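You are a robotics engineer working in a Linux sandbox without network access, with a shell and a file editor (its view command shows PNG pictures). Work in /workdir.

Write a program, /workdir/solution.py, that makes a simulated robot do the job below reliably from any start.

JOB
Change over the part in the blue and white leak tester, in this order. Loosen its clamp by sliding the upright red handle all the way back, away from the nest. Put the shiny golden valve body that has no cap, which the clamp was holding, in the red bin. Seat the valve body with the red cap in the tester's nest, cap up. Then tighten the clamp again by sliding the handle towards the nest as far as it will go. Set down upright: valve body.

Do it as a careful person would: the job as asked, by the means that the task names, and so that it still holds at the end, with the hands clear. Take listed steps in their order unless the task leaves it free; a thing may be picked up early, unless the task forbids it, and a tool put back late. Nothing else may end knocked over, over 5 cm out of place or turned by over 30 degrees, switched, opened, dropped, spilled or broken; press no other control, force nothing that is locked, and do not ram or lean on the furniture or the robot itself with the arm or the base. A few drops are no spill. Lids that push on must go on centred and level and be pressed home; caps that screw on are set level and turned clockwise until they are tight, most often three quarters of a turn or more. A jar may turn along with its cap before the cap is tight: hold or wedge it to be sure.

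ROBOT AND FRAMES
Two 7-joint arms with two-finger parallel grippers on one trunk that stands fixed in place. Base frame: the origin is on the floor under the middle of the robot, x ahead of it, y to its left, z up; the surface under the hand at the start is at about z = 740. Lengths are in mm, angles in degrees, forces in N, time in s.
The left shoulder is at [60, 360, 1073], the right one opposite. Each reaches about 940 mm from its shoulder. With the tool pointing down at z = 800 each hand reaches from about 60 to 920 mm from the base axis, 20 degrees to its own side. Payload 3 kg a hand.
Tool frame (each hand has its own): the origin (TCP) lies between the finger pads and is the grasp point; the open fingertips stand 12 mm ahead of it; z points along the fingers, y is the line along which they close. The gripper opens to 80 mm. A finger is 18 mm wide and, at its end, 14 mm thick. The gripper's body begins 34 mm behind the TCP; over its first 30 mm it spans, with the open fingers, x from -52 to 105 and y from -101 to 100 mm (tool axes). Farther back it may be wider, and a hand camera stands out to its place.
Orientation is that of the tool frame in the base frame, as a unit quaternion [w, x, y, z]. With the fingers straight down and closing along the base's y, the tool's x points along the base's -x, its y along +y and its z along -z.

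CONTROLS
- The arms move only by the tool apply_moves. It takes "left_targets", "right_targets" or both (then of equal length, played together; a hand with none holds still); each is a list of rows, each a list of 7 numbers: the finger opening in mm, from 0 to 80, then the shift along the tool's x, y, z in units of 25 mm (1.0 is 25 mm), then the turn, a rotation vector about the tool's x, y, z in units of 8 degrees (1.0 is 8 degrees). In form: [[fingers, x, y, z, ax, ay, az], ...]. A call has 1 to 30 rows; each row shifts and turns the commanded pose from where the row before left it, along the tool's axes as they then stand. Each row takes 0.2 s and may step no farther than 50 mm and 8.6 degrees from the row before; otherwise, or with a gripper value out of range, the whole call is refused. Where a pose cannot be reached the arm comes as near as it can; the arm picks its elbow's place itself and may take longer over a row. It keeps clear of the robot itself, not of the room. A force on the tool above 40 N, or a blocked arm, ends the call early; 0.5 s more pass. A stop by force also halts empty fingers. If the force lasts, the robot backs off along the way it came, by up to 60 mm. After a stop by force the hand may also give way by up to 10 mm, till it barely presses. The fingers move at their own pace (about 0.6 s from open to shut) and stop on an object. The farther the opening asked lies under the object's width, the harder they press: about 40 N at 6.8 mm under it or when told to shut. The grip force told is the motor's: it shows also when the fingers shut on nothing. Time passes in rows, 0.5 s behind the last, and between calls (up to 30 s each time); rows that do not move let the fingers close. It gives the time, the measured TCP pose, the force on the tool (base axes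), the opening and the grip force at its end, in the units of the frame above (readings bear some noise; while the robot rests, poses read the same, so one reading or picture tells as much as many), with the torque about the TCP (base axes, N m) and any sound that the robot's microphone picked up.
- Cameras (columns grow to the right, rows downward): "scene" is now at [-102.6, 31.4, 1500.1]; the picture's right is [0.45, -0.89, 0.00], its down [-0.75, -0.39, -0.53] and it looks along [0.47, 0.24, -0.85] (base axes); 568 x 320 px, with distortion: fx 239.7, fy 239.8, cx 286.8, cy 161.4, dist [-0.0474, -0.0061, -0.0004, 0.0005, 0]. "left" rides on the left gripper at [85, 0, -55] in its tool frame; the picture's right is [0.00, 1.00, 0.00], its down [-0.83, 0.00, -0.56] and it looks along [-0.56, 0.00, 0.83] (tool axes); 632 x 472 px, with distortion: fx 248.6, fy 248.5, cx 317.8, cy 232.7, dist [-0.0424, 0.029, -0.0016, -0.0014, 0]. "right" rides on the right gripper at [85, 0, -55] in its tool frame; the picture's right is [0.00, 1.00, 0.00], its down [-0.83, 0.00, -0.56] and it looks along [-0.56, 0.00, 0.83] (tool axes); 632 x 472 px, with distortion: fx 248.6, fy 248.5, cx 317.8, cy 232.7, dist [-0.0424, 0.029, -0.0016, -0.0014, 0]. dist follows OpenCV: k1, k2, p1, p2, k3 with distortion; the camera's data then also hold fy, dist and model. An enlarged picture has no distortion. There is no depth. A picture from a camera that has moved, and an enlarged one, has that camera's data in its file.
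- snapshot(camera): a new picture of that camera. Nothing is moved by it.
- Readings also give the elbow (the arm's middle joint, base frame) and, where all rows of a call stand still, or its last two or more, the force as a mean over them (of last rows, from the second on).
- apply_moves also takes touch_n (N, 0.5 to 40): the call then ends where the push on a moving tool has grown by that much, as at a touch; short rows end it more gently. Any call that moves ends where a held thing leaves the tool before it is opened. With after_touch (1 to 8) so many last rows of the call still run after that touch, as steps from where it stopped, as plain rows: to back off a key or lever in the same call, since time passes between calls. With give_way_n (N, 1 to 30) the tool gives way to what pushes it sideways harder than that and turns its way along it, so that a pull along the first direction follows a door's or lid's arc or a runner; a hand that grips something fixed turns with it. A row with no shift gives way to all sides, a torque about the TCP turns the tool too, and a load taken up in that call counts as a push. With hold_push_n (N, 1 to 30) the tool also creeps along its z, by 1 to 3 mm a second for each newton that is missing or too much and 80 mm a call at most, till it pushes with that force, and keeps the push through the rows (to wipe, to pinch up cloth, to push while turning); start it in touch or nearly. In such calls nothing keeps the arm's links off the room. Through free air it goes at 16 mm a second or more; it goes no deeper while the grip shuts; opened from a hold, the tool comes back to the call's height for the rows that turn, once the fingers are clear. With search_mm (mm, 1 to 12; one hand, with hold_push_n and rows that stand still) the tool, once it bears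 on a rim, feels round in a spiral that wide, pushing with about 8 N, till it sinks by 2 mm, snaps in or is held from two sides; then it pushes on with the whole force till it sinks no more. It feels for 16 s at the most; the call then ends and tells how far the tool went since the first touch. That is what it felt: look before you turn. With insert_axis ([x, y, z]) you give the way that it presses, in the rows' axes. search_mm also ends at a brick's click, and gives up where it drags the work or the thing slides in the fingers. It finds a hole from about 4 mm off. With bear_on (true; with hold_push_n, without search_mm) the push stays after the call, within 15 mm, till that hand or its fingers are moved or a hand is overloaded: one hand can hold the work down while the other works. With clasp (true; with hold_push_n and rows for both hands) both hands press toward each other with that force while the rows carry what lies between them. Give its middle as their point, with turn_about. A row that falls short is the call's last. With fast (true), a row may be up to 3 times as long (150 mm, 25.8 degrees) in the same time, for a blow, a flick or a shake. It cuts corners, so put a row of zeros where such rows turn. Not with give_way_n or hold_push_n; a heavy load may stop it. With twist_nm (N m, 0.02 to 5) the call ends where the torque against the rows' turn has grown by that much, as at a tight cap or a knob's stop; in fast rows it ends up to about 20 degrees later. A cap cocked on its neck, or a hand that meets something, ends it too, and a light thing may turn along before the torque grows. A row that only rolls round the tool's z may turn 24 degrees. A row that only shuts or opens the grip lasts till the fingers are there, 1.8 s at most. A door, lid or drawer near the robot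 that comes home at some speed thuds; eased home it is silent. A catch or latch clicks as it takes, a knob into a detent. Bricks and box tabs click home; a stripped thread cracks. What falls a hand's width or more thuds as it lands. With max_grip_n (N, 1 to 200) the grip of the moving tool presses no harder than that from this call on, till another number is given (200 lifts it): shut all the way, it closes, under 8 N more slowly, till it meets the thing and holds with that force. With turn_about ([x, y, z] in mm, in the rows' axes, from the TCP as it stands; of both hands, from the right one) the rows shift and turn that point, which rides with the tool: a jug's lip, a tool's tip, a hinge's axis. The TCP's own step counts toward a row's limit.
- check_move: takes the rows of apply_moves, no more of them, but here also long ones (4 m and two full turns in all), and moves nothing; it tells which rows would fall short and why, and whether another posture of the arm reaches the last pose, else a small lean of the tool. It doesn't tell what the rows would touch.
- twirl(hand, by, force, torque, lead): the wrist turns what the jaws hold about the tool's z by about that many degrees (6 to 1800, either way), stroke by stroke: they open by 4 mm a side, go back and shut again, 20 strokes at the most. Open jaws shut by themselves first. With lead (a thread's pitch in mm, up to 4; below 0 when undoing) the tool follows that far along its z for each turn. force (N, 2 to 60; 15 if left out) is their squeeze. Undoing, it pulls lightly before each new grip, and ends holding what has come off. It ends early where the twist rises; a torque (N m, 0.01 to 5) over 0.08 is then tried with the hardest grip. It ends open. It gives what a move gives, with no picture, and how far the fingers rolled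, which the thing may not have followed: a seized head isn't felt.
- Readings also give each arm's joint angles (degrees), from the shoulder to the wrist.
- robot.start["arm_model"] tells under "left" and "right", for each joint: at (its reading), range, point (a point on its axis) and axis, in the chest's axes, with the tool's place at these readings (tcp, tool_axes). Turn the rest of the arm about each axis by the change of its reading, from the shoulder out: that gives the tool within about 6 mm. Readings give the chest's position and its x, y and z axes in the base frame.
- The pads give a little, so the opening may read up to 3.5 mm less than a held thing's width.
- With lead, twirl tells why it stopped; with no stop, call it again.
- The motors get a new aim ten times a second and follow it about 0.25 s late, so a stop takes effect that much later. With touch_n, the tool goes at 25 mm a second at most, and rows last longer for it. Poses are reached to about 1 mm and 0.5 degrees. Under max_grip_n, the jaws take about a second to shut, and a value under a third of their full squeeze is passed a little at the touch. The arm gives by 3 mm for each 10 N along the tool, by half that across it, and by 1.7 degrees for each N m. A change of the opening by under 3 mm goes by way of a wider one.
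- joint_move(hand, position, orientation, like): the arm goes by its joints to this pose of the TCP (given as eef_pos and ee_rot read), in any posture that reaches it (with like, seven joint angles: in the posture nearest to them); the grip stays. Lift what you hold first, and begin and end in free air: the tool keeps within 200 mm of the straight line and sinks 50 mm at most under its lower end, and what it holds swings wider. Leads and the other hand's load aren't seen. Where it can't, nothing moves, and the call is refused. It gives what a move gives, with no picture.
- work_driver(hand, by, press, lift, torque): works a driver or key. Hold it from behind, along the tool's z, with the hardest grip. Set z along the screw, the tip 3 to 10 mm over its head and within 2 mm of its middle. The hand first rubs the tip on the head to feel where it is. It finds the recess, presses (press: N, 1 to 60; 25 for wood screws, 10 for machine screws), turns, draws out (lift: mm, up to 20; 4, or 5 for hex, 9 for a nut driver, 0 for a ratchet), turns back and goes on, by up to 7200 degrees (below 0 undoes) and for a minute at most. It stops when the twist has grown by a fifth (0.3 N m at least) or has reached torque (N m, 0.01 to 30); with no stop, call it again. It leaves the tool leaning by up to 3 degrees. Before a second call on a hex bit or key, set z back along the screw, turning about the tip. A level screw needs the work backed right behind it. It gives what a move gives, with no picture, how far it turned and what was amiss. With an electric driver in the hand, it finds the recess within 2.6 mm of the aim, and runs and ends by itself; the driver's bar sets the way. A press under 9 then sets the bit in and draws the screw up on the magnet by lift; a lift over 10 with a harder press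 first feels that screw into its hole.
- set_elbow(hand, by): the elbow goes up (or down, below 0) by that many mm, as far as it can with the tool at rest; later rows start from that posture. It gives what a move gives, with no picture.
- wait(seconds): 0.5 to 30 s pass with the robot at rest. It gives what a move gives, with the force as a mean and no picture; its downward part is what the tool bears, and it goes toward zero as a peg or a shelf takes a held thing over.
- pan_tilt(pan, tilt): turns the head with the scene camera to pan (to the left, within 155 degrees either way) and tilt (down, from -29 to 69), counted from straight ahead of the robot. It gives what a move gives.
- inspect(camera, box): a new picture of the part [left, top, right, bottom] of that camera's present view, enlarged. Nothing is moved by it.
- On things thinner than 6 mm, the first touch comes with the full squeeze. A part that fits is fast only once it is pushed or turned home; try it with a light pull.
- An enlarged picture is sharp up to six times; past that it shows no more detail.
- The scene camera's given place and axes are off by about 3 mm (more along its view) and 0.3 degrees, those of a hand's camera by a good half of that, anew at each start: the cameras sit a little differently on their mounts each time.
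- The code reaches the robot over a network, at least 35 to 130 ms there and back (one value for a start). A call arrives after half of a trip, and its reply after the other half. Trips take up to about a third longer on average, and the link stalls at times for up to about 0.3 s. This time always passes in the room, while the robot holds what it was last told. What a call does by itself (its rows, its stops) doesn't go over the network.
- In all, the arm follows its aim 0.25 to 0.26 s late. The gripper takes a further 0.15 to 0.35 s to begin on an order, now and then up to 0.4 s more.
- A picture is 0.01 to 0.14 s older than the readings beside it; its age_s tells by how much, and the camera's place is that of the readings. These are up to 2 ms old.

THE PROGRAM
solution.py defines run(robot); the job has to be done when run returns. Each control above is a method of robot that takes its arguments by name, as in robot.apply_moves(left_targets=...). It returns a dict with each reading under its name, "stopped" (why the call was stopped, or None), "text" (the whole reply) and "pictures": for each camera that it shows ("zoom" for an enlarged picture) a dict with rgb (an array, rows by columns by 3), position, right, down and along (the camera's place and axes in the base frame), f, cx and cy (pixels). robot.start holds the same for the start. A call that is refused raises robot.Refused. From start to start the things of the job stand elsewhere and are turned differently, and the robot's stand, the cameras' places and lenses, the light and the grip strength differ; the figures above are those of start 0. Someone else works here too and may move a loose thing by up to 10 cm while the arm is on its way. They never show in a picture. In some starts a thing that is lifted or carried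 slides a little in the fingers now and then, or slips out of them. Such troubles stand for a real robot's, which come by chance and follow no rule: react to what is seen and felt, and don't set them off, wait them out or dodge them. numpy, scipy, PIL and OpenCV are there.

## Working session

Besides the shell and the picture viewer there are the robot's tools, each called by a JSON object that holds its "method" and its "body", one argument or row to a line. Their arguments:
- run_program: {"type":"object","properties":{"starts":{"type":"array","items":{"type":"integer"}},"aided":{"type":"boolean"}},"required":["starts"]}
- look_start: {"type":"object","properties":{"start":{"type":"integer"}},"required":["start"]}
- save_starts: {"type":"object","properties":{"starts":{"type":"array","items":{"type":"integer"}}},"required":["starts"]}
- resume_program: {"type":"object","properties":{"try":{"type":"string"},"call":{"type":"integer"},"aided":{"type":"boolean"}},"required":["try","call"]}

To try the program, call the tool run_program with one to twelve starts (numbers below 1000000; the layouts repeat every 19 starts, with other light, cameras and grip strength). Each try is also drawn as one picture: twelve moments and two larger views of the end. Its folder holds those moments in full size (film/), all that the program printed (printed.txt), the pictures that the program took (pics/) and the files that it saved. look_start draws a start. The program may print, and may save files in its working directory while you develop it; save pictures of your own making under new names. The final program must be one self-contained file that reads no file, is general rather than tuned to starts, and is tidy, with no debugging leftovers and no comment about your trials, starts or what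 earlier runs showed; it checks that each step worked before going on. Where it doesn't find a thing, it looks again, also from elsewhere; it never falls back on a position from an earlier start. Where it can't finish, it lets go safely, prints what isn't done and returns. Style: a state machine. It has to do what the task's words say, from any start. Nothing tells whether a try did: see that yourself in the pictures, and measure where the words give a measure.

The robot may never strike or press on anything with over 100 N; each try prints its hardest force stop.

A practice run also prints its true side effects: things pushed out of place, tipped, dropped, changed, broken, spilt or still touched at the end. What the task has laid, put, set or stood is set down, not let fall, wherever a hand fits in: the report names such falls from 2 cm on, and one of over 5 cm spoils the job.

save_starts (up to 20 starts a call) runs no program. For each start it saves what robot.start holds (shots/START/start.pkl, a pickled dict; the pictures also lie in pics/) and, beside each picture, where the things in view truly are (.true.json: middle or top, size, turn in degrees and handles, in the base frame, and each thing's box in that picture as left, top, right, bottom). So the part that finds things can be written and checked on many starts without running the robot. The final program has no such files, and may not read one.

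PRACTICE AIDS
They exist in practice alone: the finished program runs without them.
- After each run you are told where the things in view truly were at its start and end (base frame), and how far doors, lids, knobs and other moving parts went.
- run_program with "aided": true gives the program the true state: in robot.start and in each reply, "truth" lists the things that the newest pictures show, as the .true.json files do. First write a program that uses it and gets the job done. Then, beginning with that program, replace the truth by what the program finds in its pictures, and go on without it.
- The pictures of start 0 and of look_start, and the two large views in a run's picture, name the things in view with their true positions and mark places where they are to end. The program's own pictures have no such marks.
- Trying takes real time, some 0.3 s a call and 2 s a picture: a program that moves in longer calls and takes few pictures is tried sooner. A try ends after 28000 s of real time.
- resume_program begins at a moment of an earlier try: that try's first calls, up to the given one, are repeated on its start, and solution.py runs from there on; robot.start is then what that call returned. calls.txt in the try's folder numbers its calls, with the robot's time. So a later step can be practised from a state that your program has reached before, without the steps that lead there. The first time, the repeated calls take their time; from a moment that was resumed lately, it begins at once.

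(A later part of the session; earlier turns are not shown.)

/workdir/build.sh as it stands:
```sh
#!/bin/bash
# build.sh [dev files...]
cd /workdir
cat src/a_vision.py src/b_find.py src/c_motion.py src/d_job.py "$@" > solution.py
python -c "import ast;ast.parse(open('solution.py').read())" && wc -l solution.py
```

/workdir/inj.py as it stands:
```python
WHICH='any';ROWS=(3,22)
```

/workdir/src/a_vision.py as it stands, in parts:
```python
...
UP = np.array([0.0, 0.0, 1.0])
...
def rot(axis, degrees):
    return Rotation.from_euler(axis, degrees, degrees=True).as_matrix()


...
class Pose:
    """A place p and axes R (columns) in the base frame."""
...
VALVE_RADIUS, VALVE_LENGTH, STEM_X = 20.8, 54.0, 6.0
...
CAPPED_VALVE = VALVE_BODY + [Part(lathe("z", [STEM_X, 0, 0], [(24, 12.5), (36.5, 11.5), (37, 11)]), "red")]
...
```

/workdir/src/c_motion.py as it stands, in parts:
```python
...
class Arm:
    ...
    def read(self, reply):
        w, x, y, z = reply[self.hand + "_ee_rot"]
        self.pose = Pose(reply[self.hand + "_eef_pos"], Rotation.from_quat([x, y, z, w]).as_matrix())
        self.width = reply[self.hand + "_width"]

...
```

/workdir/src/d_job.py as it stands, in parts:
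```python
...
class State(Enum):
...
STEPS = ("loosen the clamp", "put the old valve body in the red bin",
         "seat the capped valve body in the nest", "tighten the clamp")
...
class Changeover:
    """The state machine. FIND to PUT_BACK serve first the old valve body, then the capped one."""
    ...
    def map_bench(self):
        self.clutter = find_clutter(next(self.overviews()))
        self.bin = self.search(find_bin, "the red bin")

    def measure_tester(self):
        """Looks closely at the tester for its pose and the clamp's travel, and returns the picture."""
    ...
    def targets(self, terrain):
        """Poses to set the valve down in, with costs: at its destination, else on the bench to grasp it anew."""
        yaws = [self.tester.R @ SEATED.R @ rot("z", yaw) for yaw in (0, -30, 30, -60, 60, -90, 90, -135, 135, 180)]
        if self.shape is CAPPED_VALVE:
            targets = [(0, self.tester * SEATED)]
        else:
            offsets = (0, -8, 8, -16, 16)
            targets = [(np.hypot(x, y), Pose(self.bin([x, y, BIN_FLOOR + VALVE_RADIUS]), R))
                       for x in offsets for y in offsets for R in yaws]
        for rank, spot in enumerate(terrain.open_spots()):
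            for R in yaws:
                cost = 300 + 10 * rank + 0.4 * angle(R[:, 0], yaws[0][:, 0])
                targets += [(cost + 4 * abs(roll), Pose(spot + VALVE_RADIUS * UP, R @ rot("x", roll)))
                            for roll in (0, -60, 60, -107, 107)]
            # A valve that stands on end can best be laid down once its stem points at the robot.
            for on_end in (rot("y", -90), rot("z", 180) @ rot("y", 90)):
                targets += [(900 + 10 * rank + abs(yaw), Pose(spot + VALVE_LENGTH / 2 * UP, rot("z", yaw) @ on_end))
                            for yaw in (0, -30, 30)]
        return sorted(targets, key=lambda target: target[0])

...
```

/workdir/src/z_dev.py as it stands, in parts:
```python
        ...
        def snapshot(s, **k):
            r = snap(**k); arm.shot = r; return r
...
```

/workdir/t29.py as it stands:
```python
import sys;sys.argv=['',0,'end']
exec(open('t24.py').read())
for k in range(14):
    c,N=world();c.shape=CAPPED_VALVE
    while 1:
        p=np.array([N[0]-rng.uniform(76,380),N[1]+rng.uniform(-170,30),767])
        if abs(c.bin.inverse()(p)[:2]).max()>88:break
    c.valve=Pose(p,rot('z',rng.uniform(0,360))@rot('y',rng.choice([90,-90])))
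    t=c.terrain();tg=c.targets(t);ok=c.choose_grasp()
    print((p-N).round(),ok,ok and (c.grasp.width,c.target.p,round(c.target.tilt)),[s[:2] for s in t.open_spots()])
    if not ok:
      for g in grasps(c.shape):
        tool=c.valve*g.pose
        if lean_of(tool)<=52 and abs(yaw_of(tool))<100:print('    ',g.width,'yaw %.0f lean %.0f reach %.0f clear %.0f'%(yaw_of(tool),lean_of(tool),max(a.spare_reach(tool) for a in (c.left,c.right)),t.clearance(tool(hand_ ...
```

```bash
cd /workdir && sed -i "s/^exec(open('t24.py').read())/exec(open('t24.py').read().split('res=')[0])/" t29.py && python t29.py
```

```text
[-171.  -85.   -1.] True (37.5, array([420., -20., 767.]), 90) [array([420., -20.]), array([360.,  20.]), array([380., -80.])]
[-176.  -12.   -1.] True (41.6, array([540., -40., 767.]), 90) [array([540., -40.]), array([360., 120.]), array([360., 200.])]
[-156.  -20.   -1.] True (37.5, array([560., -60., 767.]), 90) [array([560., -60.]), array([360., 120.]), array([360., 200.])]
[-160. -138.   -1.] True (41.6, array([400., -60., 767.]), 90) [array([400., -60.]), array([ 360., -120.]), array([360.,   0.])]
[-262.   13.   -1.] True (41.6, array([360. , 200. , 760.8]), 0) [array([360., 120.]), array([560., -40.]), array([360., 200.])]
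[-256. -118.   -1.] True (37.5, array([380., 160., 767.]), 90) [array([380., 160.]), array([560.,   0.]), array([380., 240.])]
[-325.  -33.   -1.] True (41.6, array([380.,  80., 767.]), 90) [array([380.,  80.]), array([380., 160.]), array([380., 240.])]
[-338.    5.   -1.] False False [array([360., 140.]), array([360., 220.]), array([560., -80.])]
     41.6 yaw -10 lean 40 reach 231 clear 13 [0, 0]
     41.6 yaw -40 lean 0 reach 181 clear 37 [0, 0]
     41.6 yaw -10 lean 0 reach 181 clear 37 [0, 0]
     41.6 yaw 20 lean 0 reach 181 clear 37 [0, 0]
[-330. -114.   -1.] True (41.6, array([380.,  60., 767.]), 90) [array([380.,  60.]), array([380., 140.]), array([540., -80.])]
[-348.  -85.   -1.] False False [array([400.,   0.]), array([420.,  80.]), array([380., -80.])]
     41.6 yaw 32 lean 40 reach 242 clear 23 [0, 0]
     41.6 yaw 2 lean 0 reach 190 clear 37 [0, 0]
     41.6 yaw 32 lean 0 reach 190 clear 37 [0, 0]
     41.6 yaw 62 lean 0 reach 190 clear 37 [0, 0]
[-345.  -38.   -1.] True (41.6, array([360. , -40. , 760.8]), 0) [array([400.,  20.]), array([360., -40.]), array([360.,  80.])]
[-126.  -95.   -1.] True (37.5, array([380.,   0., 767.]), 90) [array([380.,   0.]), array([400.,  80.]), array([380., -80.])]
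[-156.  -86.   -1.] True (37.5, array([360., 160., 767.]), 90) [array([360., 160.]), array([360., 240.]), array([560.,   0.])]
[-340.  -44.   -1.] True (37.5, array([380.,  80., 767.]), 90) [array([380.,  80.]), array([ 360., -140.]), array([380., 160.])]
```

```bash
cd /workdir && python - <<'EOF'
p='src/d_job.py';s=open(p).read()
s=s.replace("""(900 + 10 * rank + abs(yaw), Pose(spot + VALVE_LENGTH / 2 * UP, rot("z", yaw) @ on_end))
                            for yaw in (0, -30, 30)]""","""(900 + 10 * rank + abs(yaw), Pose(spot + VALVE_LENGTH / 2 * UP, rot("z", yaw) @ on_end))
                            for yaw in (0, -30, 30, -90, 90)]""")
open(p,'w').write(s)
EOF
python t24.py 100 end
cat > src/x_resume.py <<'EOF'


# ---- development: go on from a moment after the clamp was opened
def _survey(c):
    t = {t['name']: t for t in c.robot.start.get('truth', [])}
    c.tester = Pose(NEST, np.eye(3)); c.slide = 0.0; c.arm = c.left
    c.measure_tester(); c.map_bench(); c.done |= set(STEPS[:2]); c.shape = CAPPED_VALVE
    return State.FIND
Changeover.survey = _survey
_init1 = Arm.__init__
def _ainit(arm, robot, hand):
    if 'arm_model' not in robot.start: robot.start['arm_model'] = {h: {'point': [[60, y, 0]]} for h, y in (('left', 360), ('right', -360))}
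    if hand not in robot.start.get('pictures', {}): robot.start.setdefault('pictures', {}).update(robot.snapshot(camera=hand)['pictures'])
    _init1(arm, robot, hand)
Arm.__init__ = _ainit
EOF
echo "NEST=[740,135,768]" > res.py; ./build.sh src/z_dev.py res.py src/x_resume.py
```

```text
end 70 / 79 37s
[((True, '41/89 41/0 17/0'), 18), ((True, '37/89 41/0 24/0'), 17), ((True, '41/89 41/0 24/0'), 15), ((True, '37/89 41/0 17/0'), 13), ((False, '37/89 37/89 37/89 37/89 37/89 37/89'), 5), ((True, '41/0 24/0'), 5), ((False, ''), 2), ((False, '37/89 41/89 41/89 41/89 41/89 41/89'), 1)]
[([-338, 5, -7], -122, -37, ['37/89', '37/89', '37/89', '37/89', '37/89', '37/89']), ([-78, -118, -7], -82, 60, ['37/89', '41/89', '41/89', '41/89', '41/89', '41/89']), ([-82, -154, -7], -91, -60, ['37/89', '37/89', '37/89', '37/89', '37/89', '37/89']), ([-96, -160, -7], -46, -60, []), ([-107, -75, -7], -90, -60, ['41/89', '41/89', '41/89', '41/89', '41/89', '41/89']), ([-291, -108, -7], -64, 112, ['37/89', '37/89', '37/89', '37/89', '37/89', '37/89']), ([-310, 20, -7], -100, -37, ['37/89', '37/89', '37/89', '37/89', '37/89', '37/89']), ([-189, -147, -7], -61, 60, [])]
1201 solution.py
```

{"method": "resume_program", "body": {
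  "try": "021_start33",
  "call": 64,
  "aided": true
}}

```text
start 33: the program ran to its end; ended at 231 s after 102 calls; force stops 0; side effects: none; picture: runs/022_start33/film.png
truly, at the start (base frame, mm): tester clamp middle [740.0, 45.0, 811.0], slid to 27.0 (shut 0.0, open 35.0); cracked valve body middle [740.0, 135.0, 795.0], turned -90.0 degrees; scrap bin middle [524.0, -37.0, 770.0], turned 9.0 degrees; capped valve body middle [400.0, 80.0, 767.0], turned -90.0 degrees; leak tester nest top [740.0, 135.0, 768.0], turned -90.0 degrees; press ram middle [800.0, -190.0, 966.0], slid to 0.0 (shut 0.0, open 42.0); rework bin middle [530.0, -250.0, 770.0], turned -88.0 degrees; press lever middle [812.0, -240.0, 1095.0], turned to -0.0 degrees (shut 0.0, open 100.0); marking punch middle [800.0, -190.0, 867.0], slid to -0.0 (shut 0.0, open 5.0); finished parts tray middle [555.0, 200.0, 750.0], turned -90.0 degrees; air valve lever middle [850.0, 124.0, 924.0], turned to 0.0 degrees (shut 0.0, open 90.0); brass valve blank middle [595.0, 400.0, 771.0], turned -88.0 degrees; red dust cap middle [400.0, 74.0, 791.0], turned -90.0 degrees; sponge middle [530.0, -430.0, 756.0]; test button middle [850.0, 30.0, 897.0], slid to -0.0 (shut 0.0, open 4.0); brass valve blank middle [525.0, 470.0, 771.0], turned -96.0 degrees
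truly, at the end (base frame, mm): tester clamp middle [740.0, 50.0, 811.0], slid to 32.5 (shut 0.0, open 35.0); cracked valve body middle [525.0, -37.0, 771.0], turned -89.0 degrees; scrap bin middle [524.0, -37.0, 770.0], turned 9.0 degrees; capped valve body middle [739.0, 138.0, 795.0], turned -90.0 degrees; leak tester nest top [740.0, 135.0, 768.0], turned -90.0 degrees; red dust cap middle [739.0, 132.0, 819.0], turned -90.0 degrees; air valve lever middle [850.0, 124.0, 924.0], turned to 0.0 degrees (shut 0.0, open 90.0); test button middle [850.0, 30.0, 897.0], slid to -0.0 (shut 0.0, open 4.0); finished parts tray middle [547.0, 201.0, 750.0], turned -94.0 degrees; small spray bottle trigger middle [295.0, -670.0, 920.0], turned to -0.0 degrees (shut 0.0, open 20.0); press ram middle [800.0, -190.0, 966.0], slid to 0.0 (shut 0.0, open 42.0); marking punch middle [800.0, -190.0, 867.0], slid to -0.0 (shut 0.0, open 5.0); small spray bottle middle [300.0, -640.0, 852.0], turned 80.0 degrees; thread plug gauge middle [890.0, 300.0, 753.0], turned -82.0 degrees; press lever middle [812.0, -240.0, 1095.0], turned to -0.0 degrees (shut 0.0, open 100.0); bench scale tare button middle [739.0, 425.0, 759.0], slid to -0.0 (shut 0.0, open 2.0)
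truly, parts that move: tester clamp slides from 0 (shut) to 35 (open) mm: 27 at the start, -0 to 32.5 on the way, 32.5 at the end; press ram slides from 0 (shut) to 42 (open) mm: 0 at the start, 0 to 0 on the way, 0 at the end; press lever turns from 0 (shut) to 100 (open) degrees: -0 at the start, -0 to -0 on the way, -0 at the end; marking punch slides from 0 (shut) to 5 (open) mm: -0 at the start, -0 to -0 on the way, -0 at the end; air valve lever turns from 0 (shut) to 90 (open) degrees: 0 at the start, 0 to 0 on the way, 0 at the end; test button slides from 0 (shut) to 4 (open) mm: -0 at the start, -0 to -0 on the way, -0 at the end; bench scale tare button slides from 0 (shut) to 2 (open) mm: -0 at the start, -0 to -0 on the way, -0 at the end; brush switch turns from -30 (shut) to 30 (open) degrees: -30 at the start, -30 to -30 on the way, -30 at the end
The changeover is done.
```

```bash
cd /workdir && grep "chose\|EXAM\|LOAD" runs/022_start33/log.txt | cut -c1-190; ./build.sh src/z_dev.py inj.py src/y_drop.py
```

```text
 100.6     EXAMINED None true [[644.00, 77.00, 767.00], -99.00, 90]
 108.1     EXAMINED ([644.6  83.  765.4] yaw -3.2 tilt 89.5) true [[644.00, 77.00, 767.00], -99.00, 90]
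 112.2     chose True left 53.50 pick yaw 2 lean 6 target ([ 360.  -120.   767.8] yaw 180.0 tilt 90.0) put yaw -90 lean 0
 120.6     LOAD SLID ([646.2  83.  765.9] yaw -3.2 tilt 89.6) true [[644.00, 77.00, 767.00], -112.00, 90]
 122.7     LOAD SLID ([645.8  84.1 841.4] yaw -27.3 tilt 87.9) true [[643.00, 78.00, 843.00], 166.00, 90]
 126.7     LOAD SLID ([ 362.4 -117.2  842.6] yaw 127.7 tilt 88.1) true [[355.00, -118.00, 843.00], 87.00, 90]
 143.5     EXAMINED ([ 361.  -119.8  767.5] yaw 0.1 tilt 93.6) true [[355.00, -120.00, 767.00], 9.00, 90]
 147.8     chose True left 58.00 pick yaw 0 lean 44 target ([360.   80.  761.6] yaw -89.8 tilt 0.0) put yaw 90 lean 50
 159.1     LOAD SLID ([ 362.5 -119.5  767. ] yaw -75.1 tilt 90.1) true [[355.00, -120.00, 767.00], 72.00, 90]
 161.3     LOAD SLID ([ 361.2 -119.7  842. ] yaw -89.8 tilt 90.0) true [[354.00, -120.00, 842.00], 72.00, 90]
 166.0     LOAD SLID ([360.8  78.  845.3] yaw -89.6 tilt 0.5) true [[360.00, 79.00, 852.00], -90.00, 0]
 183.4     EXAMINED ([359.6  78.3 759.3] yaw -89.9 tilt 0.8) true [[359.00, 79.00, 767.00], -90.00, 0]
 183.4     chose True left 37.30 pick yaw 0 lean 0 target ([739.2 133.8 789.6] yaw -89.8 tilt 0.0) put yaw 0 lean 0
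 189.6     LOAD same ([359.2  77.9 760.4] yaw -91.3 tilt 0.1) true [[359.00, 78.00, 767.00], -90.00, 0]
 191.6     LOAD same ([357.6  78.6 842.8] yaw -90.4 tilt 0.1) true [[357.00, 78.00, 850.00], -90.00, 0]
 196.1     LOAD same ([738.5 132.4 841.8] yaw -89.6 tilt 0.4) true [[738.00, 132.00, 849.00], -89.00, 0]
 211.4     EXAMINED ([738.3 133.2 788.4] yaw -88.6 tilt 0.6) true [[739.00, 133.00, 795.00], -89.00, 0]
1210 solution.py
```

{"method": "run_program", "body": {
  "starts": [35,38,39,40,21,22],
  "aided": true
}}

```text
start 35: the program ran to its end; ended at 178 s after 128 calls; force stops 0; side effects: none; picture: runs/023_start35/film.png
truly, at the start (base frame, mm): tester clamp middle [790.0, -5.0, 811.0], slid to 27.0 (shut 0.0, open 35.0); cracked valve body middle [790.0, 85.0, 795.0], turned -90.0 degrees; scrap bin middle [376.0, -178.0, 770.0], turned -171.0 degrees; capped valve body middle [450.0, 30.0, 767.0], turned -90.0 degrees; leak tester nest top [790.0, 85.0, 768.0], turned -90.0 degrees; finished parts tray middle [605.0, 150.0, 750.0], turned -90.0 degrees; red dust cap middle [450.0, 24.0, 791.0], turned -90.0 degrees; brass valve blank middle [645.0, 350.0, 771.0], turned -88.0 degrees; brass valve blank middle [575.0, 420.0, 771.0], turned -96.0 degrees; rework bin middle [580.0, -300.0, 770.0], turned -88.0 degrees; press lever middle [862.0, -290.0, 1095.0], turned to -0.0 degrees (shut 0.0, open 100.0); press ram middle [850.0, -240.0, 966.0], slid to 0.0 (shut 0.0, open 42.0); blank tray middle [610.0, 420.0, 750.0], turned -90.0 degrees; brass valve blank middle [575.0, 490.0, 771.0], turned -86.0 degrees; air valve lever middle [900.0, 74.0, 924.0], turned to 0.0 degrees (shut 0.0, open 90.0); brass valve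 blank middle [645.0, 490.0, 771.0], turned 93.0 degrees
truly, at the end (base frame, mm): tester clamp middle [790.0, 0.0, 811.0], slid to 32.5 (shut 0.0, open 35.0); cracked valve body middle [374.0, -178.0, 771.0], turned -89.0 degrees; scrap bin middle [376.0, -178.0, 770.0], turned -171.0 degrees; capped valve body middle [790.0, 88.0, 795.0], turned -90.0 degrees; leak tester nest top [790.0, 85.0, 768.0], turned -90.0 degrees; red dust cap middle [790.0, 82.0, 819.0], turned -90.0 degrees; air valve lever middle [900.0, 74.0, 924.0], turned to 0.0 degrees (shut 0.0, open 90.0); test button middle [900.0, -20.0, 897.0], slid to -0.0 (shut 0.0, open 4.0); finished parts tray middle [597.0, 151.0, 750.0], turned -92.0 degrees; press ram middle [850.0, -240.0, 966.0], slid to 0.0 (shut 0.0, open 42.0); marking punch middle [850.0, -240.0, 867.0], slid to -0.0 (shut 0.0, open 5.0); small spray bottle trigger middle [345.0, -720.0, 920.0], turned to -0.0 degrees (shut 0.0, open 20.0); thread plug gauge middle [940.0, 250.0, 753.0], turned -82.0 degrees; small spray bottle middle [350.0, -690.0, 852.0], turned 80.0 degrees; brass valve blank middle [645.0, 350.0, 771.0], turned -88.0 degrees; bench scale tare button middle [789.0, 375.0, 759.0], slid to -0.0 (shut 0.0, open 2.0)
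truly, parts that move: tester clamp slides from 0 (shut) to 35 (open) mm: 27 at the start, -0 to 32.5 on the way, 32.5 at the end; press lever turns from 0 (shut) to 100 (open) degrees: -0 at the start, -0 to -0 on the way, -0 at the end; press ram slides from 0 (shut) to 42 (open) mm: 0 at the start, 0 to 0 on the way, 0 at the end; air valve lever turns from 0 (shut) to 90 (open) degrees: 0 at the start, 0 to 0 on the way, 0 at the end; small spray bottle trigger turns from 0 (shut) to 20 (open) degrees: -0 at the start, -0 to -0 on the way, -0 at the end; test button slides from 0 (shut) to 4 (open) mm: -0 at the start, -0 to -0 on the way, -0 at the end; marking punch slides from 0 (shut) to 5 (open) mm: -0 at the start, -0 to -0 on the way, -0 at the end; bench scale tare button slides from 0 (shut) to 2 (open) mm: -0 at the start, -0 to -0 on the way, -0 at the end
INJECTED DROP capped [751.  79. 877.]
CARRY: the held thing left the tool
The changeover is done.

start 38: the program ran to its end; ended at 228 s after 160 calls; force stops 0; side effects: none; picture: runs/023_start38/film.png
truly, at the start (base frame, mm): tester clamp middle [790.0, 95.0, 811.0], slid to 27.0 (shut 0.0, open 35.0); cracked valve body middle [790.0, 185.0, 795.0], turned -90.0 degrees; scrap bin middle [522.0, -14.0, 770.0], turned 132.0 degrees; capped valve body middle [450.0, 130.0, 767.0], turned -90.0 degrees; leak tester nest top [790.0, 185.0, 768.0], turned -90.0 degrees; press lever middle [862.0, -190.0, 1095.0], turned to -0.0 degrees (shut 0.0, open 100.0); press ram middle [850.0, -140.0, 966.0], slid to 0.0 (shut 0.0, open 42.0); marking punch middle [850.0, -140.0, 867.0], slid to -0.0 (shut 0.0, open 5.0); rework bin middle [580.0, -200.0, 770.0], turned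 -88.0 degrees; finished parts tray middle [605.0, 250.0, 750.0], turned -90.0 degrees; brass valve blank middle [645.0, 450.0, 771.0], turned -88.0 degrees; red dust cap middle [450.0, 124.0, 791.0], turned -90.0 degrees; brass valve blank middle [575.0, 520.0, 771.0], turned -96.0 degrees; sponge middle [580.0, -380.0, 756.0]; blank tray middle [610.0, 520.0, 750.0], turned -90.0 degrees; brush switch middle [797.0, -380.0, 780.0], turned to -30.0 degrees (shut -30.0, open 30.0)
truly, at the end (base frame, mm): tester clamp middle [790.0, 100.0, 811.0], slid to 32.5 (shut 0.0, open 35.0); cracked valve body middle [521.0, -15.0, 771.0], turned -89.0 degrees; scrap bin middle [522.0, -14.0, 770.0], turned 132.0 degrees; capped valve body middle [790.0, 188.0, 795.0], turned -90.0 degrees; leak tester nest top [790.0, 185.0, 768.0], turned -90.0 degrees; red dust cap middle [790.0, 182.0, 819.0], turned -90.0 degrees; air valve lever middle [900.0, 174.0, 924.0], turned to 0.0 degrees (shut 0.0, open 90.0); test button middle [900.0, 80.0, 897.0], slid to -0.0 (shut 0.0, open 4.0); small spray bottle trigger middle [345.0, -620.0, 920.0], turned to -0.0 degrees (shut 0.0, open 20.0); finished parts tray middle [605.0, 250.0, 750.0], turned -90.0 degrees; press ram middle [850.0, -140.0, 966.0], slid to 0.0 (shut 0.0, open 42.0); marking punch middle [850.0, -140.0, 867.0], slid to -0.0 (shut 0.0, open 5.0); small spray bottle middle [350.0, -590.0, 852.0], turned 80.0 degrees; thread plug gauge middle [940.0, 350.0, 753.0], turned -82.0 degrees; bench scale tare button middle [789.0, 475.0, 759.0], slid to -0.0 (shut 0.0, open 2.0); press lever middle [862.0, -190.0, 1095.0], turned to -0.0 degrees (shut 0.0, open 100.0)
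truly, parts that move: tester clamp slides from 0 (shut) to 35 (open) mm: 27 at the start, -0 to 32.5 on the way, 32.5 at the end; press lever turns from 0 (shut) to 100 (open) degrees: -0 at the start, -0 to -0 on the way, -0 at the end; press ram slides from 0 (shut) to 42 (open) mm: 0 at the start, 0 to 0 on the way, 0 at the end; marking punch slides from 0 (shut) to 5 (open) mm: -0 at the start, -0 to -0 on the way, -0 at the end; brush switch turns from -30 (shut) to 30 (open) degrees: -30 at the start, -30 to -30 on the way, -30 at the end; small spray bottle trigger turns from 0 (shut) to 20 (open) degrees: -0 at the start, -0 to -0 on the way, -0 at the end; test button slides from 0 (shut) to 4 (open) mm: -0 at the start, -0 to -0 on the way, -0 at the end; air valve lever turns from 0 (shut) to 90 (open) degrees: 0 at the start, 0 to 0 on the way, 0 at the end
INJECTED DROP capped [451. 124. 882.]
CARRY: the held thing left the tool
The changeover is done.

start 39: the program ran to its end; ended at 410 s after 281 calls; force stops 0; side effects: none; picture: runs/023_start39/film.png
truly, at the start (base frame, mm): tester clamp middle [740.0, 45.0, 811.0], slid to 27.0 (shut 0.0, open 35.0); cracked valve body middle [740.0, 135.0, 795.0], turned -90.0 degrees; scrap bin middle [396.0, -59.0, 770.0], turned 19.0 degrees; capped valve body middle [400.0, 80.0, 767.0], turned -90.0 degrees; leak tester nest top [740.0, 135.0, 768.0], turned -90.0 degrees; finished parts tray middle [555.0, 200.0, 750.0], turned -90.0 degrees; brass valve blank middle [595.0, 400.0, 771.0], turned -88.0 degrees; rework bin middle [530.0, -250.0, 770.0], turned -88.0 degrees; press ram middle [800.0, -190.0, 966.0], slid to 0.0 (shut 0.0, open 42.0); press lever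 middle [812.0, -240.0, 1095.0], turned to -0.0 degrees (shut 0.0, open 100.0); brass valve blank middle [525.0, 470.0, 771.0], turned -96.0 degrees; air valve lever middle [850.0, 124.0, 924.0], turned to 0.0 degrees (shut 0.0, open 90.0); marking punch middle [800.0, -190.0, 867.0], slid to -0.0 (shut 0.0, open 5.0); blank tray middle [560.0, 470.0, 750.0], turned -90.0 degrees; bench scale tare button middle [739.0, 425.0, 759.0], slid to -0.0 (shut 0.0, open 2.0); red dust cap middle [400.0, 74.0, 791.0], turned -90.0 degrees
truly, at the end (base frame, mm): tester clamp middle [740.0, 50.0, 811.0], slid to 32.5 (shut 0.0, open 35.0); cracked valve body middle [421.0, -41.0, 767.0], turned -60.0 degrees; scrap bin middle [398.0, -58.0, 770.0], turned 19.0 degrees; capped valve body middle [739.0, 138.0, 795.0], turned -90.0 degrees; leak tester nest top [740.0, 135.0, 768.0], turned -90.0 degrees; red dust cap middle [739.0, 132.0, 819.0], turned -90.0 degrees; air valve lever middle [850.0, 124.0, 924.0], turned to 0.0 degrees (shut 0.0, open 90.0); test button middle [850.0, 30.0, 897.0], slid to -0.0 (shut 0.0, open 4.0); finished parts tray middle [528.0, 201.0, 750.0], turned -101.0 degrees; small spray bottle trigger middle [295.0, -670.0, 920.0], turned to -0.0 degrees (shut 0.0, open 20.0); press ram middle [800.0, -190.0, 966.0], slid to 0.0 (shut 0.0, open 42.0); marking punch middle [800.0, -190.0, 867.0], slid to -0.0 (shut 0.0, open 5.0); thread plug gauge middle [890.0, 300.0, 753.0], turned -82.0 degrees; small spray bottle middle [300.0, -640.0, 852.0], turned 80.0 degrees; bench scale tare button middle [739.0, 425.0, 759.0], slid to -0.0 (shut 0.0, open 2.0); press lever middle [812.0, -240.0, 1095.0], turned to -0.0 degrees (shut 0.0, open 100.0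)
truly, parts that move: tester clamp slides from 0 (shut) to 35 (open) mm: 27 at the start, -0 to 32.5 on the way, 32.5 at the end; press ram slides from 0 (shut) to 42 (open) mm: 0 at the start, 0 to 0 on the way, 0 at the end; press lever turns from 0 (shut) to 100 (open) degrees: -0 at the start, -0 to -0 on the way, -0 at the end; air valve lever turns from 0 (shut) to 90 (open) degrees: 0 at the start, 0 to 0 on the way, 0 at the end; marking punch slides from 0 (shut) to 5 (open) mm: -0 at the start, -0 to -0 on the way, -0 at the end; bench scale tare button slides from 0 (shut) to 2 (open) mm: -0 at the start, -0 to -0 on the way, -0 at the end; small spray bottle trigger turns from 0 (shut) to 20 (open) degrees: -0 at the start, -0 to -0 on the way, -0 at the end; test button slides from 0 (shut) to 4 (open) mm: -0 at the start, -0 to -0 on the way, -0 at the end
INJECTED DROP bare [714. 129. 882.]
CARRY: the held thing left the tool
GRASP: the fingers missed the valve body
GRASP: the fingers missed the valve body
The old valve body lies in the red bin, where the hand has no room to stand it upright.
Not done: put the old valve body in the red bin

start 40: the program ran to its end; ended at 441 s after 285 calls; force stops 0; side effects: cracked body was dropped, not set down; cracked valve body was let fall 7 cm into its place; picture: runs/023_start40/film.png
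truly, at the start (base frame, mm): tester clamp middle [740.0, 45.0, 811.0], slid to 27.0 (shut 0.0, open 35.0); cracked valve body middle [740.0, 135.0, 795.0], turned -90.0 degrees; scrap bin middle [346.0, -51.0, 770.0], turned 13.0 degrees; capped valve body middle [400.0, 80.0, 767.0], turned -90.0 degrees; leak tester nest top [740.0, 135.0, 768.0], turned -90.0 degrees; press lever middle [812.0, -240.0, 1095.0], turned to -0.0 degrees (shut 0.0, open 100.0); press ram middle [800.0, -190.0, 966.0], slid to 0.0 (shut 0.0, open 42.0); marking punch middle [800.0, -190.0, 867.0], slid to -0.0 (shut 0.0, open 5.0); brass valve blank middle [595.0, 400.0, 771.0], turned -88.0 degrees; finished parts tray middle [555.0, 200.0, 750.0], turned -90.0 degrees; brass valve blank middle [525.0, 470.0, 771.0], turned -96.0 degrees; blank tray middle [560.0, 470.0, 750.0], turned -90.0 degrees; bench scale tare button middle [739.0, 425.0, 759.0], slid to -0.0 (shut 0.0, open 2.0); air valve lever middle [850.0, 124.0, 924.0], turned to 0.0 degrees (shut 0.0, open 90.0); test button middle [850.0, 30.0, 897.0], slid to -0.0 (shut 0.0, open 4.0); rework bin middle [530.0, -250.0, 770.0], turned -88.0 degrees
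truly, at the end (base frame, mm): tester clamp middle [740.0, 18.0, 811.0], slid to 0.0 (shut 0.0, open 35.0); cracked valve body middle [434.0, 38.0, 760.0], turned -94.0 degrees; scrap bin middle [346.0, -51.0, 770.0], turned 13.0 degrees; capped valve body middle [400.0, 80.0, 767.0], turned -91.0 degrees; leak tester nest top [740.0, 135.0, 768.0], turned -90.0 degrees; red dust cap middle [400.0, 74.0, 791.0], turned -91.0 degrees; finished parts tray middle [555.0, 200.0, 750.0], turned -90.0 degrees; small spray bottle trigger middle [295.0, -670.0, 920.0], turned to -0.0 degrees (shut 0.0, open 20.0); small spray bottle middle [300.0, -640.0, 852.0], turned 80.0 degrees; rework bin middle [530.0, -250.0, 770.0], turned -88.0 degrees; test button middle [850.0, 30.0, 897.0], slid to -0.0 (shut 0.0, open 4.0); air valve lever middle [850.0, 124.0, 924.0], turned to 0.0 degrees (shut 0.0, open 90.0); sponge middle [530.0, -430.0, 756.0]; oil jug middle [620.0, -615.0, 812.0], turned 10.0 degrees; brass valve blank middle [595.0, 400.0, 771.0], turned -88.0 degrees; press ram middle [800.0, -190.0, 966.0], slid to 0.0 (shut 0.0, open 42.0)
truly, parts that move: tester clamp slides from 0 (shut) to 35 (open) mm: 27 at the start, -0 to 27.4 on the way, 0 at the end; press lever turns from 0 (shut) to 100 (open) degrees: -0 at the start, -0 to -0 on the way, -0 at the end; press ram slides from 0 (shut) to 42 (open) mm: 0 at the start, 0 to 0 on the way, 0 at the end; marking punch slides from 0 (shut) to 5 (open) mm: -0 at the start, -0 to -0 on the way, -0 at the end; bench scale tare button slides from 0 (shut) to 2 (open) mm: -0 at the start, -0 to -0 on the way, -0 at the end; air valve lever turns from 0 (shut) to 90 (open) degrees: 0 at the start, 0 to 0 on the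 way, 0 at the end; test button slides from 0 (shut) to 4 (open) mm: -0 at the start, -0 to -0 on the way, -0 at the end; feeder speed dial turns from -50 (shut) to 50 (open) degrees: 0 at the start, 0 to 0 on the way, 0 at the end
INJECTED DROP bare [492.  37. 878.]
CARRY: the held thing left the tool
FIND: the valve body is not in sight
FIND: the valve body is not in sight
FIND: the valve body is not in sight
FIND: the valve body is not in sight
FIND: the valve body is not in sight
Not done: put the old valve body in the red bin; seat the capped valve body in the nest; tighten the clamp

start 21: the program ran to its end; ended at 137 s after 99 calls; force stops 0; side effects: none; picture: runs/023_start21/film.png
truly, at the start (base frame, mm): tester clamp middle [740.0, 45.0, 811.0], slid to 27.0 (shut 0.0, open 35.0); cracked valve body middle [740.0, 135.0, 795.0], turned -90.0 degrees; scrap bin middle [346.0, -51.0, 770.0], turned 13.0 degrees; capped valve body middle [400.0, 80.0, 767.0], turned -90.0 degrees; leak tester nest top [740.0, 135.0, 768.0], turned -90.0 degrees; press lever middle [812.0, -240.0, 1095.0], turned to -0.0 degrees (shut 0.0, open 100.0); press ram middle [800.0, -190.0, 966.0], slid to 0.0 (shut 0.0, open 42.0); rework bin middle [530.0, -250.0, 770.0], turned -88.0 degrees; marking punch middle [800.0, -190.0, 867.0], slid to -0.0 (shut 0.0, open 5.0); finished parts tray middle [555.0, 200.0, 750.0], turned -90.0 degrees; red dust cap middle [400.0, 74.0, 791.0], turned -90.0 degrees; brass valve blank middle [595.0, 400.0, 771.0], turned -88.0 degrees; sponge middle [530.0, -430.0, 756.0]; air valve lever middle [850.0, 124.0, 924.0], turned to 0.0 degrees (shut 0.0, open 90.0); brass valve blank middle [525.0, 470.0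, 771.0], turned -96.0 degrees; brush switch middle [747.0, -430.0, 780.0], turned to -30.0 degrees (shut -30.0, open 30.0)
truly, at the end (base frame, mm): tester clamp middle [740.0, 50.0, 811.0], slid to 32.5 (shut 0.0, open 35.0); cracked valve body middle [345.0, -52.0, 771.0], turned -90.0 degrees; scrap bin middle [346.0, -51.0, 770.0], turned 13.0 degrees; capped valve body middle [740.0, 138.0, 795.0], turned -90.0 degrees; leak tester nest top [740.0, 135.0, 768.0], turned -90.0 degrees; red dust cap middle [740.0, 132.0, 819.0], turned -90.0 degrees; air valve lever middle [850.0, 124.0, 924.0], turned to 0.0 degrees (shut 0.0, open 90.0); test button middle [850.0, 30.0, 897.0], slid to -0.0 (shut 0.0, open 4.0); finished parts tray middle [555.0, 200.0, 750.0], turned -90.0 degrees; small spray bottle trigger middle [295.0, -670.0, 920.0], turned to -0.0 degrees (shut 0.0, open 20.0); press ram middle [800.0, -190.0, 966.0], slid to 0.0 (shut 0.0, open 42.0); marking punch middle [800.0, -190.0, 867.0], slid to -0.0 (shut 0.0, open 5.0); thread plug gauge middle [890.0, 300.0, 753.0], turned -82.0 degrees; small spray bottle middle [300.0, -640.0, 852.0], turned 80.0 degrees; brass valve blank middle [595.0, 400.0, 771.0], turned -88.0 degrees; bench scale tare button middle [739.0, 425.0, 759.0], slid to -0.0 (shut 0.0, open 2.0)
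truly, parts that move: tester clamp slides from 0 (shut) to 35 (open) mm: 27 at the start, -0 to 32.5 on the way, 32.5 at the end; press lever turns from 0 (shut) to 100 (open) degrees: -0 at the start, -0 to -0 on the way, -0 at the end; press ram slides from 0 (shut) to 42 (open) mm: 0 at the start, 0 to 0 on the way, 0 at the end; marking punch slides from 0 (shut) to 5 (open) mm: -0 at the start, -0 to -0 on the way, -0 at the end; air valve lever turns from 0 (shut) to 90 (open) degrees: 0 at the start, 0 to 0 on the way, 0 at the end; brush switch turns from -30 (shut) to 30 (open) degrees: -30 at the start, -30 to -30 on the way, -30 at the end; small spray bottle trigger turns from 0 (shut) to 20 (open) degrees: -0 at the start, -0 to -0 on the way, -0 at the end; bench scale tare button slides from 0 (shut) to 2 (open) mm: -0 at the start, -0 to -0 on the way, -0 at the end
INJECTED DROP bare [741. 129. 877.]
CARRY: the held thing left the tool
The changeover is done.

start 22: the program ran to its end; ended at 147 s after 115 calls; force stops 0; side effects: none; picture: runs/023_start22/film.png
truly, at the start (base frame, mm): tester clamp middle [740.0, -5.0, 811.0], slid to 27.0 (shut 0.0, open 35.0); cracked valve body middle [740.0, 85.0, 795.0], turned -90.0 degrees; scrap bin middle [607.0, -76.0, 770.0], turned 37.0 degrees; capped valve body middle [400.0, 30.0, 767.0], turned -90.0 degrees; leak tester nest top [740.0, 85.0, 768.0], turned -90.0 degrees; press lever middle [812.0, -290.0, 1095.0], turned to -0.0 degrees (shut 0.0, open 100.0); press ram middle [800.0, -240.0, 966.0], slid to 0.0 (shut 0.0, open 42.0); rework bin middle [530.0, -300.0, 770.0], turned -88.0 degrees; brass valve blank middle [595.0, 350.0, 771.0], turned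 -88.0 degrees; marking punch middle [800.0, -240.0, 867.0], slid to -0.0 (shut 0.0, open 5.0); brass valve blank middle [525.0, 420.0, 771.0], turned -96.0 degrees; finished parts tray middle [555.0, 150.0, 750.0], turned -90.0 degrees; sponge middle [530.0, -480.0, 756.0]; air valve lever middle [850.0, 74.0, 924.0], turned to 0.0 degrees (shut 0.0, open 90.0); blank tray middle [560.0, 420.0, 750.0], turned -90.0 degrees; bench scale tare button middle [739.0, 375.0, 759.0], slid to -0.0 (shut 0.0, open 2.0)
truly, at the end (base frame, mm): tester clamp middle [740.0, -32.0, 811.0], slid to -0.0 (shut 0.0, open 35.0); cracked valve body middle [608.0, -78.0, 771.0], turned -89.0 degrees; scrap bin middle [607.0, -76.0, 770.0], turned 37.0 degrees; capped valve body middle [752.0, 79.0, 791.0], turned -88.0 degrees; leak tester nest top [740.0, 85.0, 768.0], turned -90.0 degrees; air valve lever middle [850.0, 74.0, 924.0], turned to 0.0 degrees (shut 0.0, open 90.0); red dust cap middle [775.0, 73.0, 794.0], turned -88.0 degrees; test button middle [850.0, -20.0, 897.0], slid to -0.0 (shut 0.0, open 4.0); finished parts tray middle [555.0, 150.0, 750.0], turned -90.0 degrees; thread plug gauge middle [890.0, 250.0, 753.0], turned -82.0 degrees; small spray bottle trigger middle [295.0, -720.0, 920.0], turned to -0.0 degrees (shut 0.0, open 20.0); brass valve blank middle [595.0, 350.0, 771.0], turned -88.0 degrees; press ram middle [800.0, -240.0, 966.0], slid to 0.0 (shut 0.0, open 42.0); bench scale tare button middle [739.0, 375.0, 759.0], slid to -0.0 (shut 0.0, open 2.0); small spray bottle middle [300.0, -690.0, 852.0], turned 80.0 degrees; sponge middle [530.0, -480.0, 756.0]
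truly, parts that move: tester clamp slides from 0 (shut) to 35 (open) mm: 27 at the start, -0 to 27.1 on the way, -0 at the end; press lever turns from 0 (shut) to 100 (open) degrees: -0 at the start, -0 to -0 on the way, -0 at the end; press ram slides from 0 (shut) to 42 (open) mm: 0 at the start, 0 to 0 on the way, 0 at the end; marking punch slides from 0 (shut) to 5 (open) mm: -0 at the start, -0 to -0 on the way, -0 at the end; air valve lever turns from 0 (shut) to 90 (open) degrees: 0 at the start, 0 to 0 on the way, 0 at the end; bench scale tare button slides from 0 (shut) to 2 (open) mm: -0 at the start, -0 to -0 on the way, -0 at the end; small spray bottle trigger turns from 0 (shut) to 20 (open) degrees: -0 at the start, -0 to -0 on the way, -0 at the end; test button slides from 0 (shut) to 4 (open) mm: -0 at the start, -0 to -0 on the way, -0 at the end
INJECTED DROP capped [722.  81. 877.]
CARRY: the held thing left the tool
PLAN: there is no room to grasp the valve body
PLAN: there is no room to grasp the valve body
PLAN: there is no room to grasp the valve body
PLAN: there is no room to grasp the valve body
PLAN: there is no room to grasp the valve body
Not done: seat the capped valve body in the nest; tighten the clamp
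```

```bash
cd /workdir; grep "chose\|EXAM\|LOAD\|PRINT\|TOUCH" runs/023_start39/log.txt | cut -c1-200 | sed -n 3,75p
```

```text
  32.6     EXAMINED ([740.7 135.  786.7] yaw -90.6 tilt 0.6) true [[740.00, 135.00, 795.00], -90.00, 0]
  32.6     chose True left 30.70 pick yaw -1 lean 0 target ([397.4 -57.  764.8] yaw -90.2 tilt 0.0) put yaw -0 lean 0
  39.8     LOAD same ([739.7 133.4 789. ] yaw -91.1 tilt 0.0) true [[740.00, 133.00, 795.00], -90.00, 0]
  41.5     LOAD same ([741.3 134.  845.9] yaw -91.4 tilt 0.0) true [[741.00, 134.00, 853.00], -90.00, 0]
  44.9 PRINT INJECTED DROP bare [714. 129. 882.]
  44.9 PRINT CARRY: the held thing left the tool
  52.1     EXAMINED ([652.1 121.6 760.4] yaw -79.9 tilt 113.8) true [[646.00, 121.00, 759.00], -79.00, 115]
  56.6     chose True left 72.00 pick yaw 12 lean 24 target ([560.  -20.  761.1] yaw -90.2 tilt 60.0) put yaw -0 lean 30
  65.6     LOAD SLID ([654.3 120.  760.7] yaw -80.7 tilt 111.4) true [[646.00, 119.00, 759.00], -80.00, 114]
  67.7     LOAD SLID ([655.1 119.8 845.4] yaw -81.6 tilt 113.2) true [[648.00, 119.00, 843.00], -81.00, 117]
  70.4     LOAD SLID ([559.1 -21.6 846. ] yaw -89.7 tilt 64.0) true [[553.00, -21.00, 851.00], -89.00, 65]
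  78.3     l 16 to [567.7 -19.7 746.6] yaw 0 lean 32 err [-0.3  0.2 27.7] w 53.80 F [0.00, 1.10, -3.00] TOUCH 
  79.3     l 10 to [567.7 -19.7 746.6] yaw 0 lean 32 err [-0.3  0.3 27.8] w 53.80 F [0.00, -0.90, -2.10] TOUCH 
  87.3     EXAMINED ([559.7 -20.1 758.7] yaw -90.4 tilt 48.3) true [[554.00, -20.00, 764.00], -90.00, 60]
  91.5     chose True left 72.00 pick yaw -0 lean 3 target ([360.  240.  761.1] yaw -90.2 tilt 0.0) put yaw -0 lean 50
 100.7     LOAD SLID ([563.  -21.2 758.3] yaw -87.7 tilt 52.7) true [[554.00, -20.00, 764.00], -91.00, 60]
 102.8     LOAD SLID ([564.9 -21.9 846.6] yaw -89.3 tilt 55.2) true [[557.00, -21.00, 852.00], -91.00, 60]
 106.7     LOAD SLID ([358.5 237.6 846.2] yaw -90.6 tilt 3.8) true [[358.00, 239.00, 856.00], -90.00, 8]
 114.4     l 16 to [369.6 241.  742.6] yaw -3 lean 57 err [ 1.4 -0.2 26.5] w 54.20 F [0.10, 0.20, -2.90] TOUCH 
 115.4     l 9 to [369.6 241.  742.6] yaw -3 lean 57 err [ 1.2 -0.2 26.8] w 54.20 F [0.00, -0.40, -2.70] TOUCH 
 129.0     EXAMINED ([413.6 239.  761. ] yaw -90.3 tilt 29.5) true [[418.00, 240.00, 759.00], -90.00, 115]
 143.7     chose True right 30.70 pick yaw 1 lean 29 target ([397.3 -57.4 764.8] yaw -90.2 tilt 0.0) put yaw -0 lean 0
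 153.4     r 8 to [397.5 234.  789.7] yaw -1 lean 29 err [-2.2  1.7  1.5] w 30.50 F [-0.90, 0.00, 0.20] TOUCH 
 154.4     r 1 to [397.5 234.  789.7] yaw -1 lean 29 err [-1.4  1.9  0.9] w 30.50 F [-0.20, 0.20, -0.70] TOUCH 
 156.4 PRINT GRASP: the fingers missed the valve body
 164.9     EXAMINED ([418.  236.6 761.3] yaw -90.6 tilt 25.8) true [[424.00, 237.00, 759.00], -90.00, 114]
 175.2     chose True left 30.70 pick yaw -0 lean 11 target ([397.5 -57.3 764.8] yaw -90.2 tilt 0.0) put yaw -0 lean 15
 184.6     l 8 to [406.3 232.4 792.1] yaw -2 lean 10 err [-1.4 -0.9  0.9] w 30.60 F [-0.80, 0.30, 0.40] TOUCH 
 185.5     l 1 to [406.3 232.4 792.1] yaw -2 lean 10 err [-1.3 -0.8  1. ] w 30.60 F [-0.80, -0.50, 0.30] TOUCH 
 187.7 PRINT GRASP: the fingers missed the valve body
 195.4     EXAMINED ([418.7 236.6 762.1] yaw -91.9 tilt 115.7) true [[424.00, 237.00, 759.00], -90.00, 114]
 199.9     chose True left 72.00 pick yaw -4 lean 26 target ([ 360.  -240.   761.1] yaw -90.2 tilt 60.0) put yaw -0 lean 30
 209.4     LOAD SLID ([419.9 234.  758.8] yaw -91.1 tilt 117.9) true [[424.00, 235.00, 759.00], -91.00, 114]
 211.6     LOAD SLID ([419.3 234.5 842.7] yaw -91.1 tilt 119.5) true [[424.00, 235.00, 844.00], -92.00, 114]
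 216.9     LOAD SLID ([ 357.9 -242.   845. ] yaw -92.7 tilt 61.4) true [[361.00, -242.00, 849.00], -92.00, 57]
 224.6     l 16 to [ 348.8 -240.4  741. ] yaw -1 lean 33 err [ 1.1 -0.1 30.5] w 54.20 F [1.10, 0.40, -2.70] TOUCH 
 225.6     l 11 to [ 348.8 -240.4  741. ] yaw -1 lean 33 err [ 1.  -0.  30.5] w 54.20 F [-0.90, -0.20, -3.30] TOUCH 
 233.8     EXAMINED ([ 386.7 -240.6  760.4] yaw -90.6 tilt 116.6) true [[392.00, -240.00, 759.00], -90.00, 115]
 239.1     chose True left 72.00 pick yaw -2 lean 27 target ([ 360.  -240.   761.1] yaw -90.2 tilt 60.0) put yaw -0 lean 30
 249.1     LOAD SLID ([ 386.3 -241.1  760.3] yaw -90.0 tilt 114.6) true [[391.00, -241.00, 759.00], -90.00, 113]
 251.2     LOAD SLID ([ 387.1 -242.3  844.4] yaw -90.6 tilt 114.8) true [[392.00, -242.00, 842.00], -90.00, 113]
 254.0     LOAD SLID ([ 358.3 -241.1  843.3] yaw -89.7 tilt 62.0) true [[361.00, -241.00, 847.00], -90.00, 59]
 261.4     l 16 to [ 349.7 -239.7  741.4] yaw -1 lean 30 err [-0.3 -0.2 30.1] w 54.00 F [-0.40, -0.40, -2.50] TOUCH 
 262.5     l 11 to [ 349.7 -239.7  741.4] yaw -1 lean 30 err [-0.5  0.1 30.1] w 54.00 F [1.00, 0.10, -2.90] TOUCH 
 270.7     EXAMINED ([ 384.  -239.7  760. ] yaw -91.2 tilt 116.8) true [[389.00, -239.00, 759.00], -91.00, 115]
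 275.8     chose True left 72.00 pick yaw -2 lean 27 target ([ 360.  -240.   761.1] yaw -90.2 tilt 60.0) put yaw -0 lean 30
 286.1     LOAD SLID ([ 382.9 -241.7  760.1] yaw -91.6 tilt 116.1) true [[388.00, -242.00, 759.00], -92.00, 114]
 288.2     LOAD SLID ([ 379.5 -241.6  846.3] yaw -93.1 tilt 111.4) true [[385.00, -241.00, 844.00], -92.00, 114]
 290.6     LOAD SLID ([ 360.9 -242.3  844.2] yaw -90.1 tilt 59.3) true [[364.00, -242.00, 848.00], -90.00, 58]
 298.3     l 16 to [ 351.2 -239.8  744.9] yaw -0 lean 28 err [ 0.  -0.4 29.8] w 54.00 F [0.20, -0.30, -2.10] TOUCH 
 299.4     l 10 to [ 351.2 -239.8  744.9] yaw -0 lean 28 err [-0.6  0.2 29.7] w 54.00 F [1.00, -0.30, -2.40] TOUCH 
 307.7     EXAMINED ([ 358.4 -240.4  759.2] yaw -91.0 tilt 62.6) true [[363.00, -240.00, 764.00], -90.00, 60]
 313.0     chose True left 30.70 pick yaw -3 lean 35 target ([389.8 -60.  764.8] yaw -60.2 tilt 0.0) put yaw 30 lean 28
 321.4     l 7 to [ 386.  -245.9  777.8] yaw -1 lean 34 err [-1.7 -0.   4.6] w 31.00 F [0.10, 0.60, 0.10] TOUCH 
 322.5     l 2 to [ 386.  -245.9  777.8] yaw -1 lean 34 err [-0.4  1.   3. ] w 31.00 F [0.20, 0.90, 0.60] TOUCH 
 324.3     LOAD SLID ([ 354.7 -240.   760.4] yaw -88.8 tilt 63.0) true [[360.00, -240.00, 764.00], -89.00, 60]
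 326.4     LOAD SLID ([ 354.6 -239.4  841.9] yaw -89.1 tilt 65.2) true [[360.00, -239.00, 846.00], -89.00, 58]
 329.6     LOAD SLID ([392.1 -59.8 841.5] yaw -60.9 tilt 2.4) true [[391.00, -60.00, 847.00], -59.00, 10]
 331.8     LOAD SLID ([333.  -57.1 951.9] yaw -59.7 tilt 1.3) true [[332.00, -58.00, 958.00], -59.00, 11]
 340.8     l 16 to [387.7 -68.2 770.6] yaw 28 lean 30 err [-0.1 -0.4 31.3] w 17.70 F [0.40, -1.00, -2.00] TOUCH 
 341.8     l 11 to [387.7 -68.2 770.6] yaw 28 lean 30 err [-0.1 -0.3 31.2] w 17.70 F [-0.20, 0.40, -2.70] TOUCH 
 350.4     EXAMINED ([414.6 -43.7 767.8] yaw -60.8 tilt 76.5) true [[421.00, -41.00, 767.00], -60.00, 73]
 355.2     chose False left
 355.2 PRINT The old valve body lies in the red bin, where the hand has no room to stand it upright.
 361.9     EXAMINED ([401.1  80.2 759.8] yaw -89.7 tilt 1.3) true [[400.00, 80.00, 767.00], -90.00, 0]
 361.9     chose True left 37.30 pick yaw 0 lean 0 target ([740.  134.9 789.1] yaw -90.2 tilt 0.0) put yaw -0 lean 0
 369.2     LOAD same ([400.5  77.9 760.2] yaw -90.8 tilt 0.0) true [[400.00, 78.00, 767.00], -90.00, 0]
 371.4     LOAD same ([400.1  77.7 846.8] yaw -91.3 tilt 0.0) true [[400.00, 78.00, 854.00], -90.00, 0]
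 375.4     LOAD same ([740.3 133.6 841.6] yaw -90.2 tilt 0.1) true [[740.00, 134.00, 848.00], -89.00, 0]
 381.0     l 16 to [738.1 128.8 796. ] yaw 1 lean 0 err [-0.9  1.  29.4] w 24.40 F [0.30, -0.10, -1.60] TOUCH 
 382.1     l 10 to [738.1 128.8 796. ] yaw 1 lean 0 err [-0.  -0.1 29.5] w 24.40 F [0.50, -0.30, -2.60] TOUCH 
 383.1     l 10 to [738.1 128.8 796. ] yaw 1 lean 0 err [-0.  -0.2 29.5] w 24.40 F [0.40, 0.30, -2.50] TOUCH 
 391.0     EXAMINED ([738.6 135.  788.1] yaw -89.5 tilt 2.3) true [[739.00, 135.00, 795.00], -89.00, 0]
```

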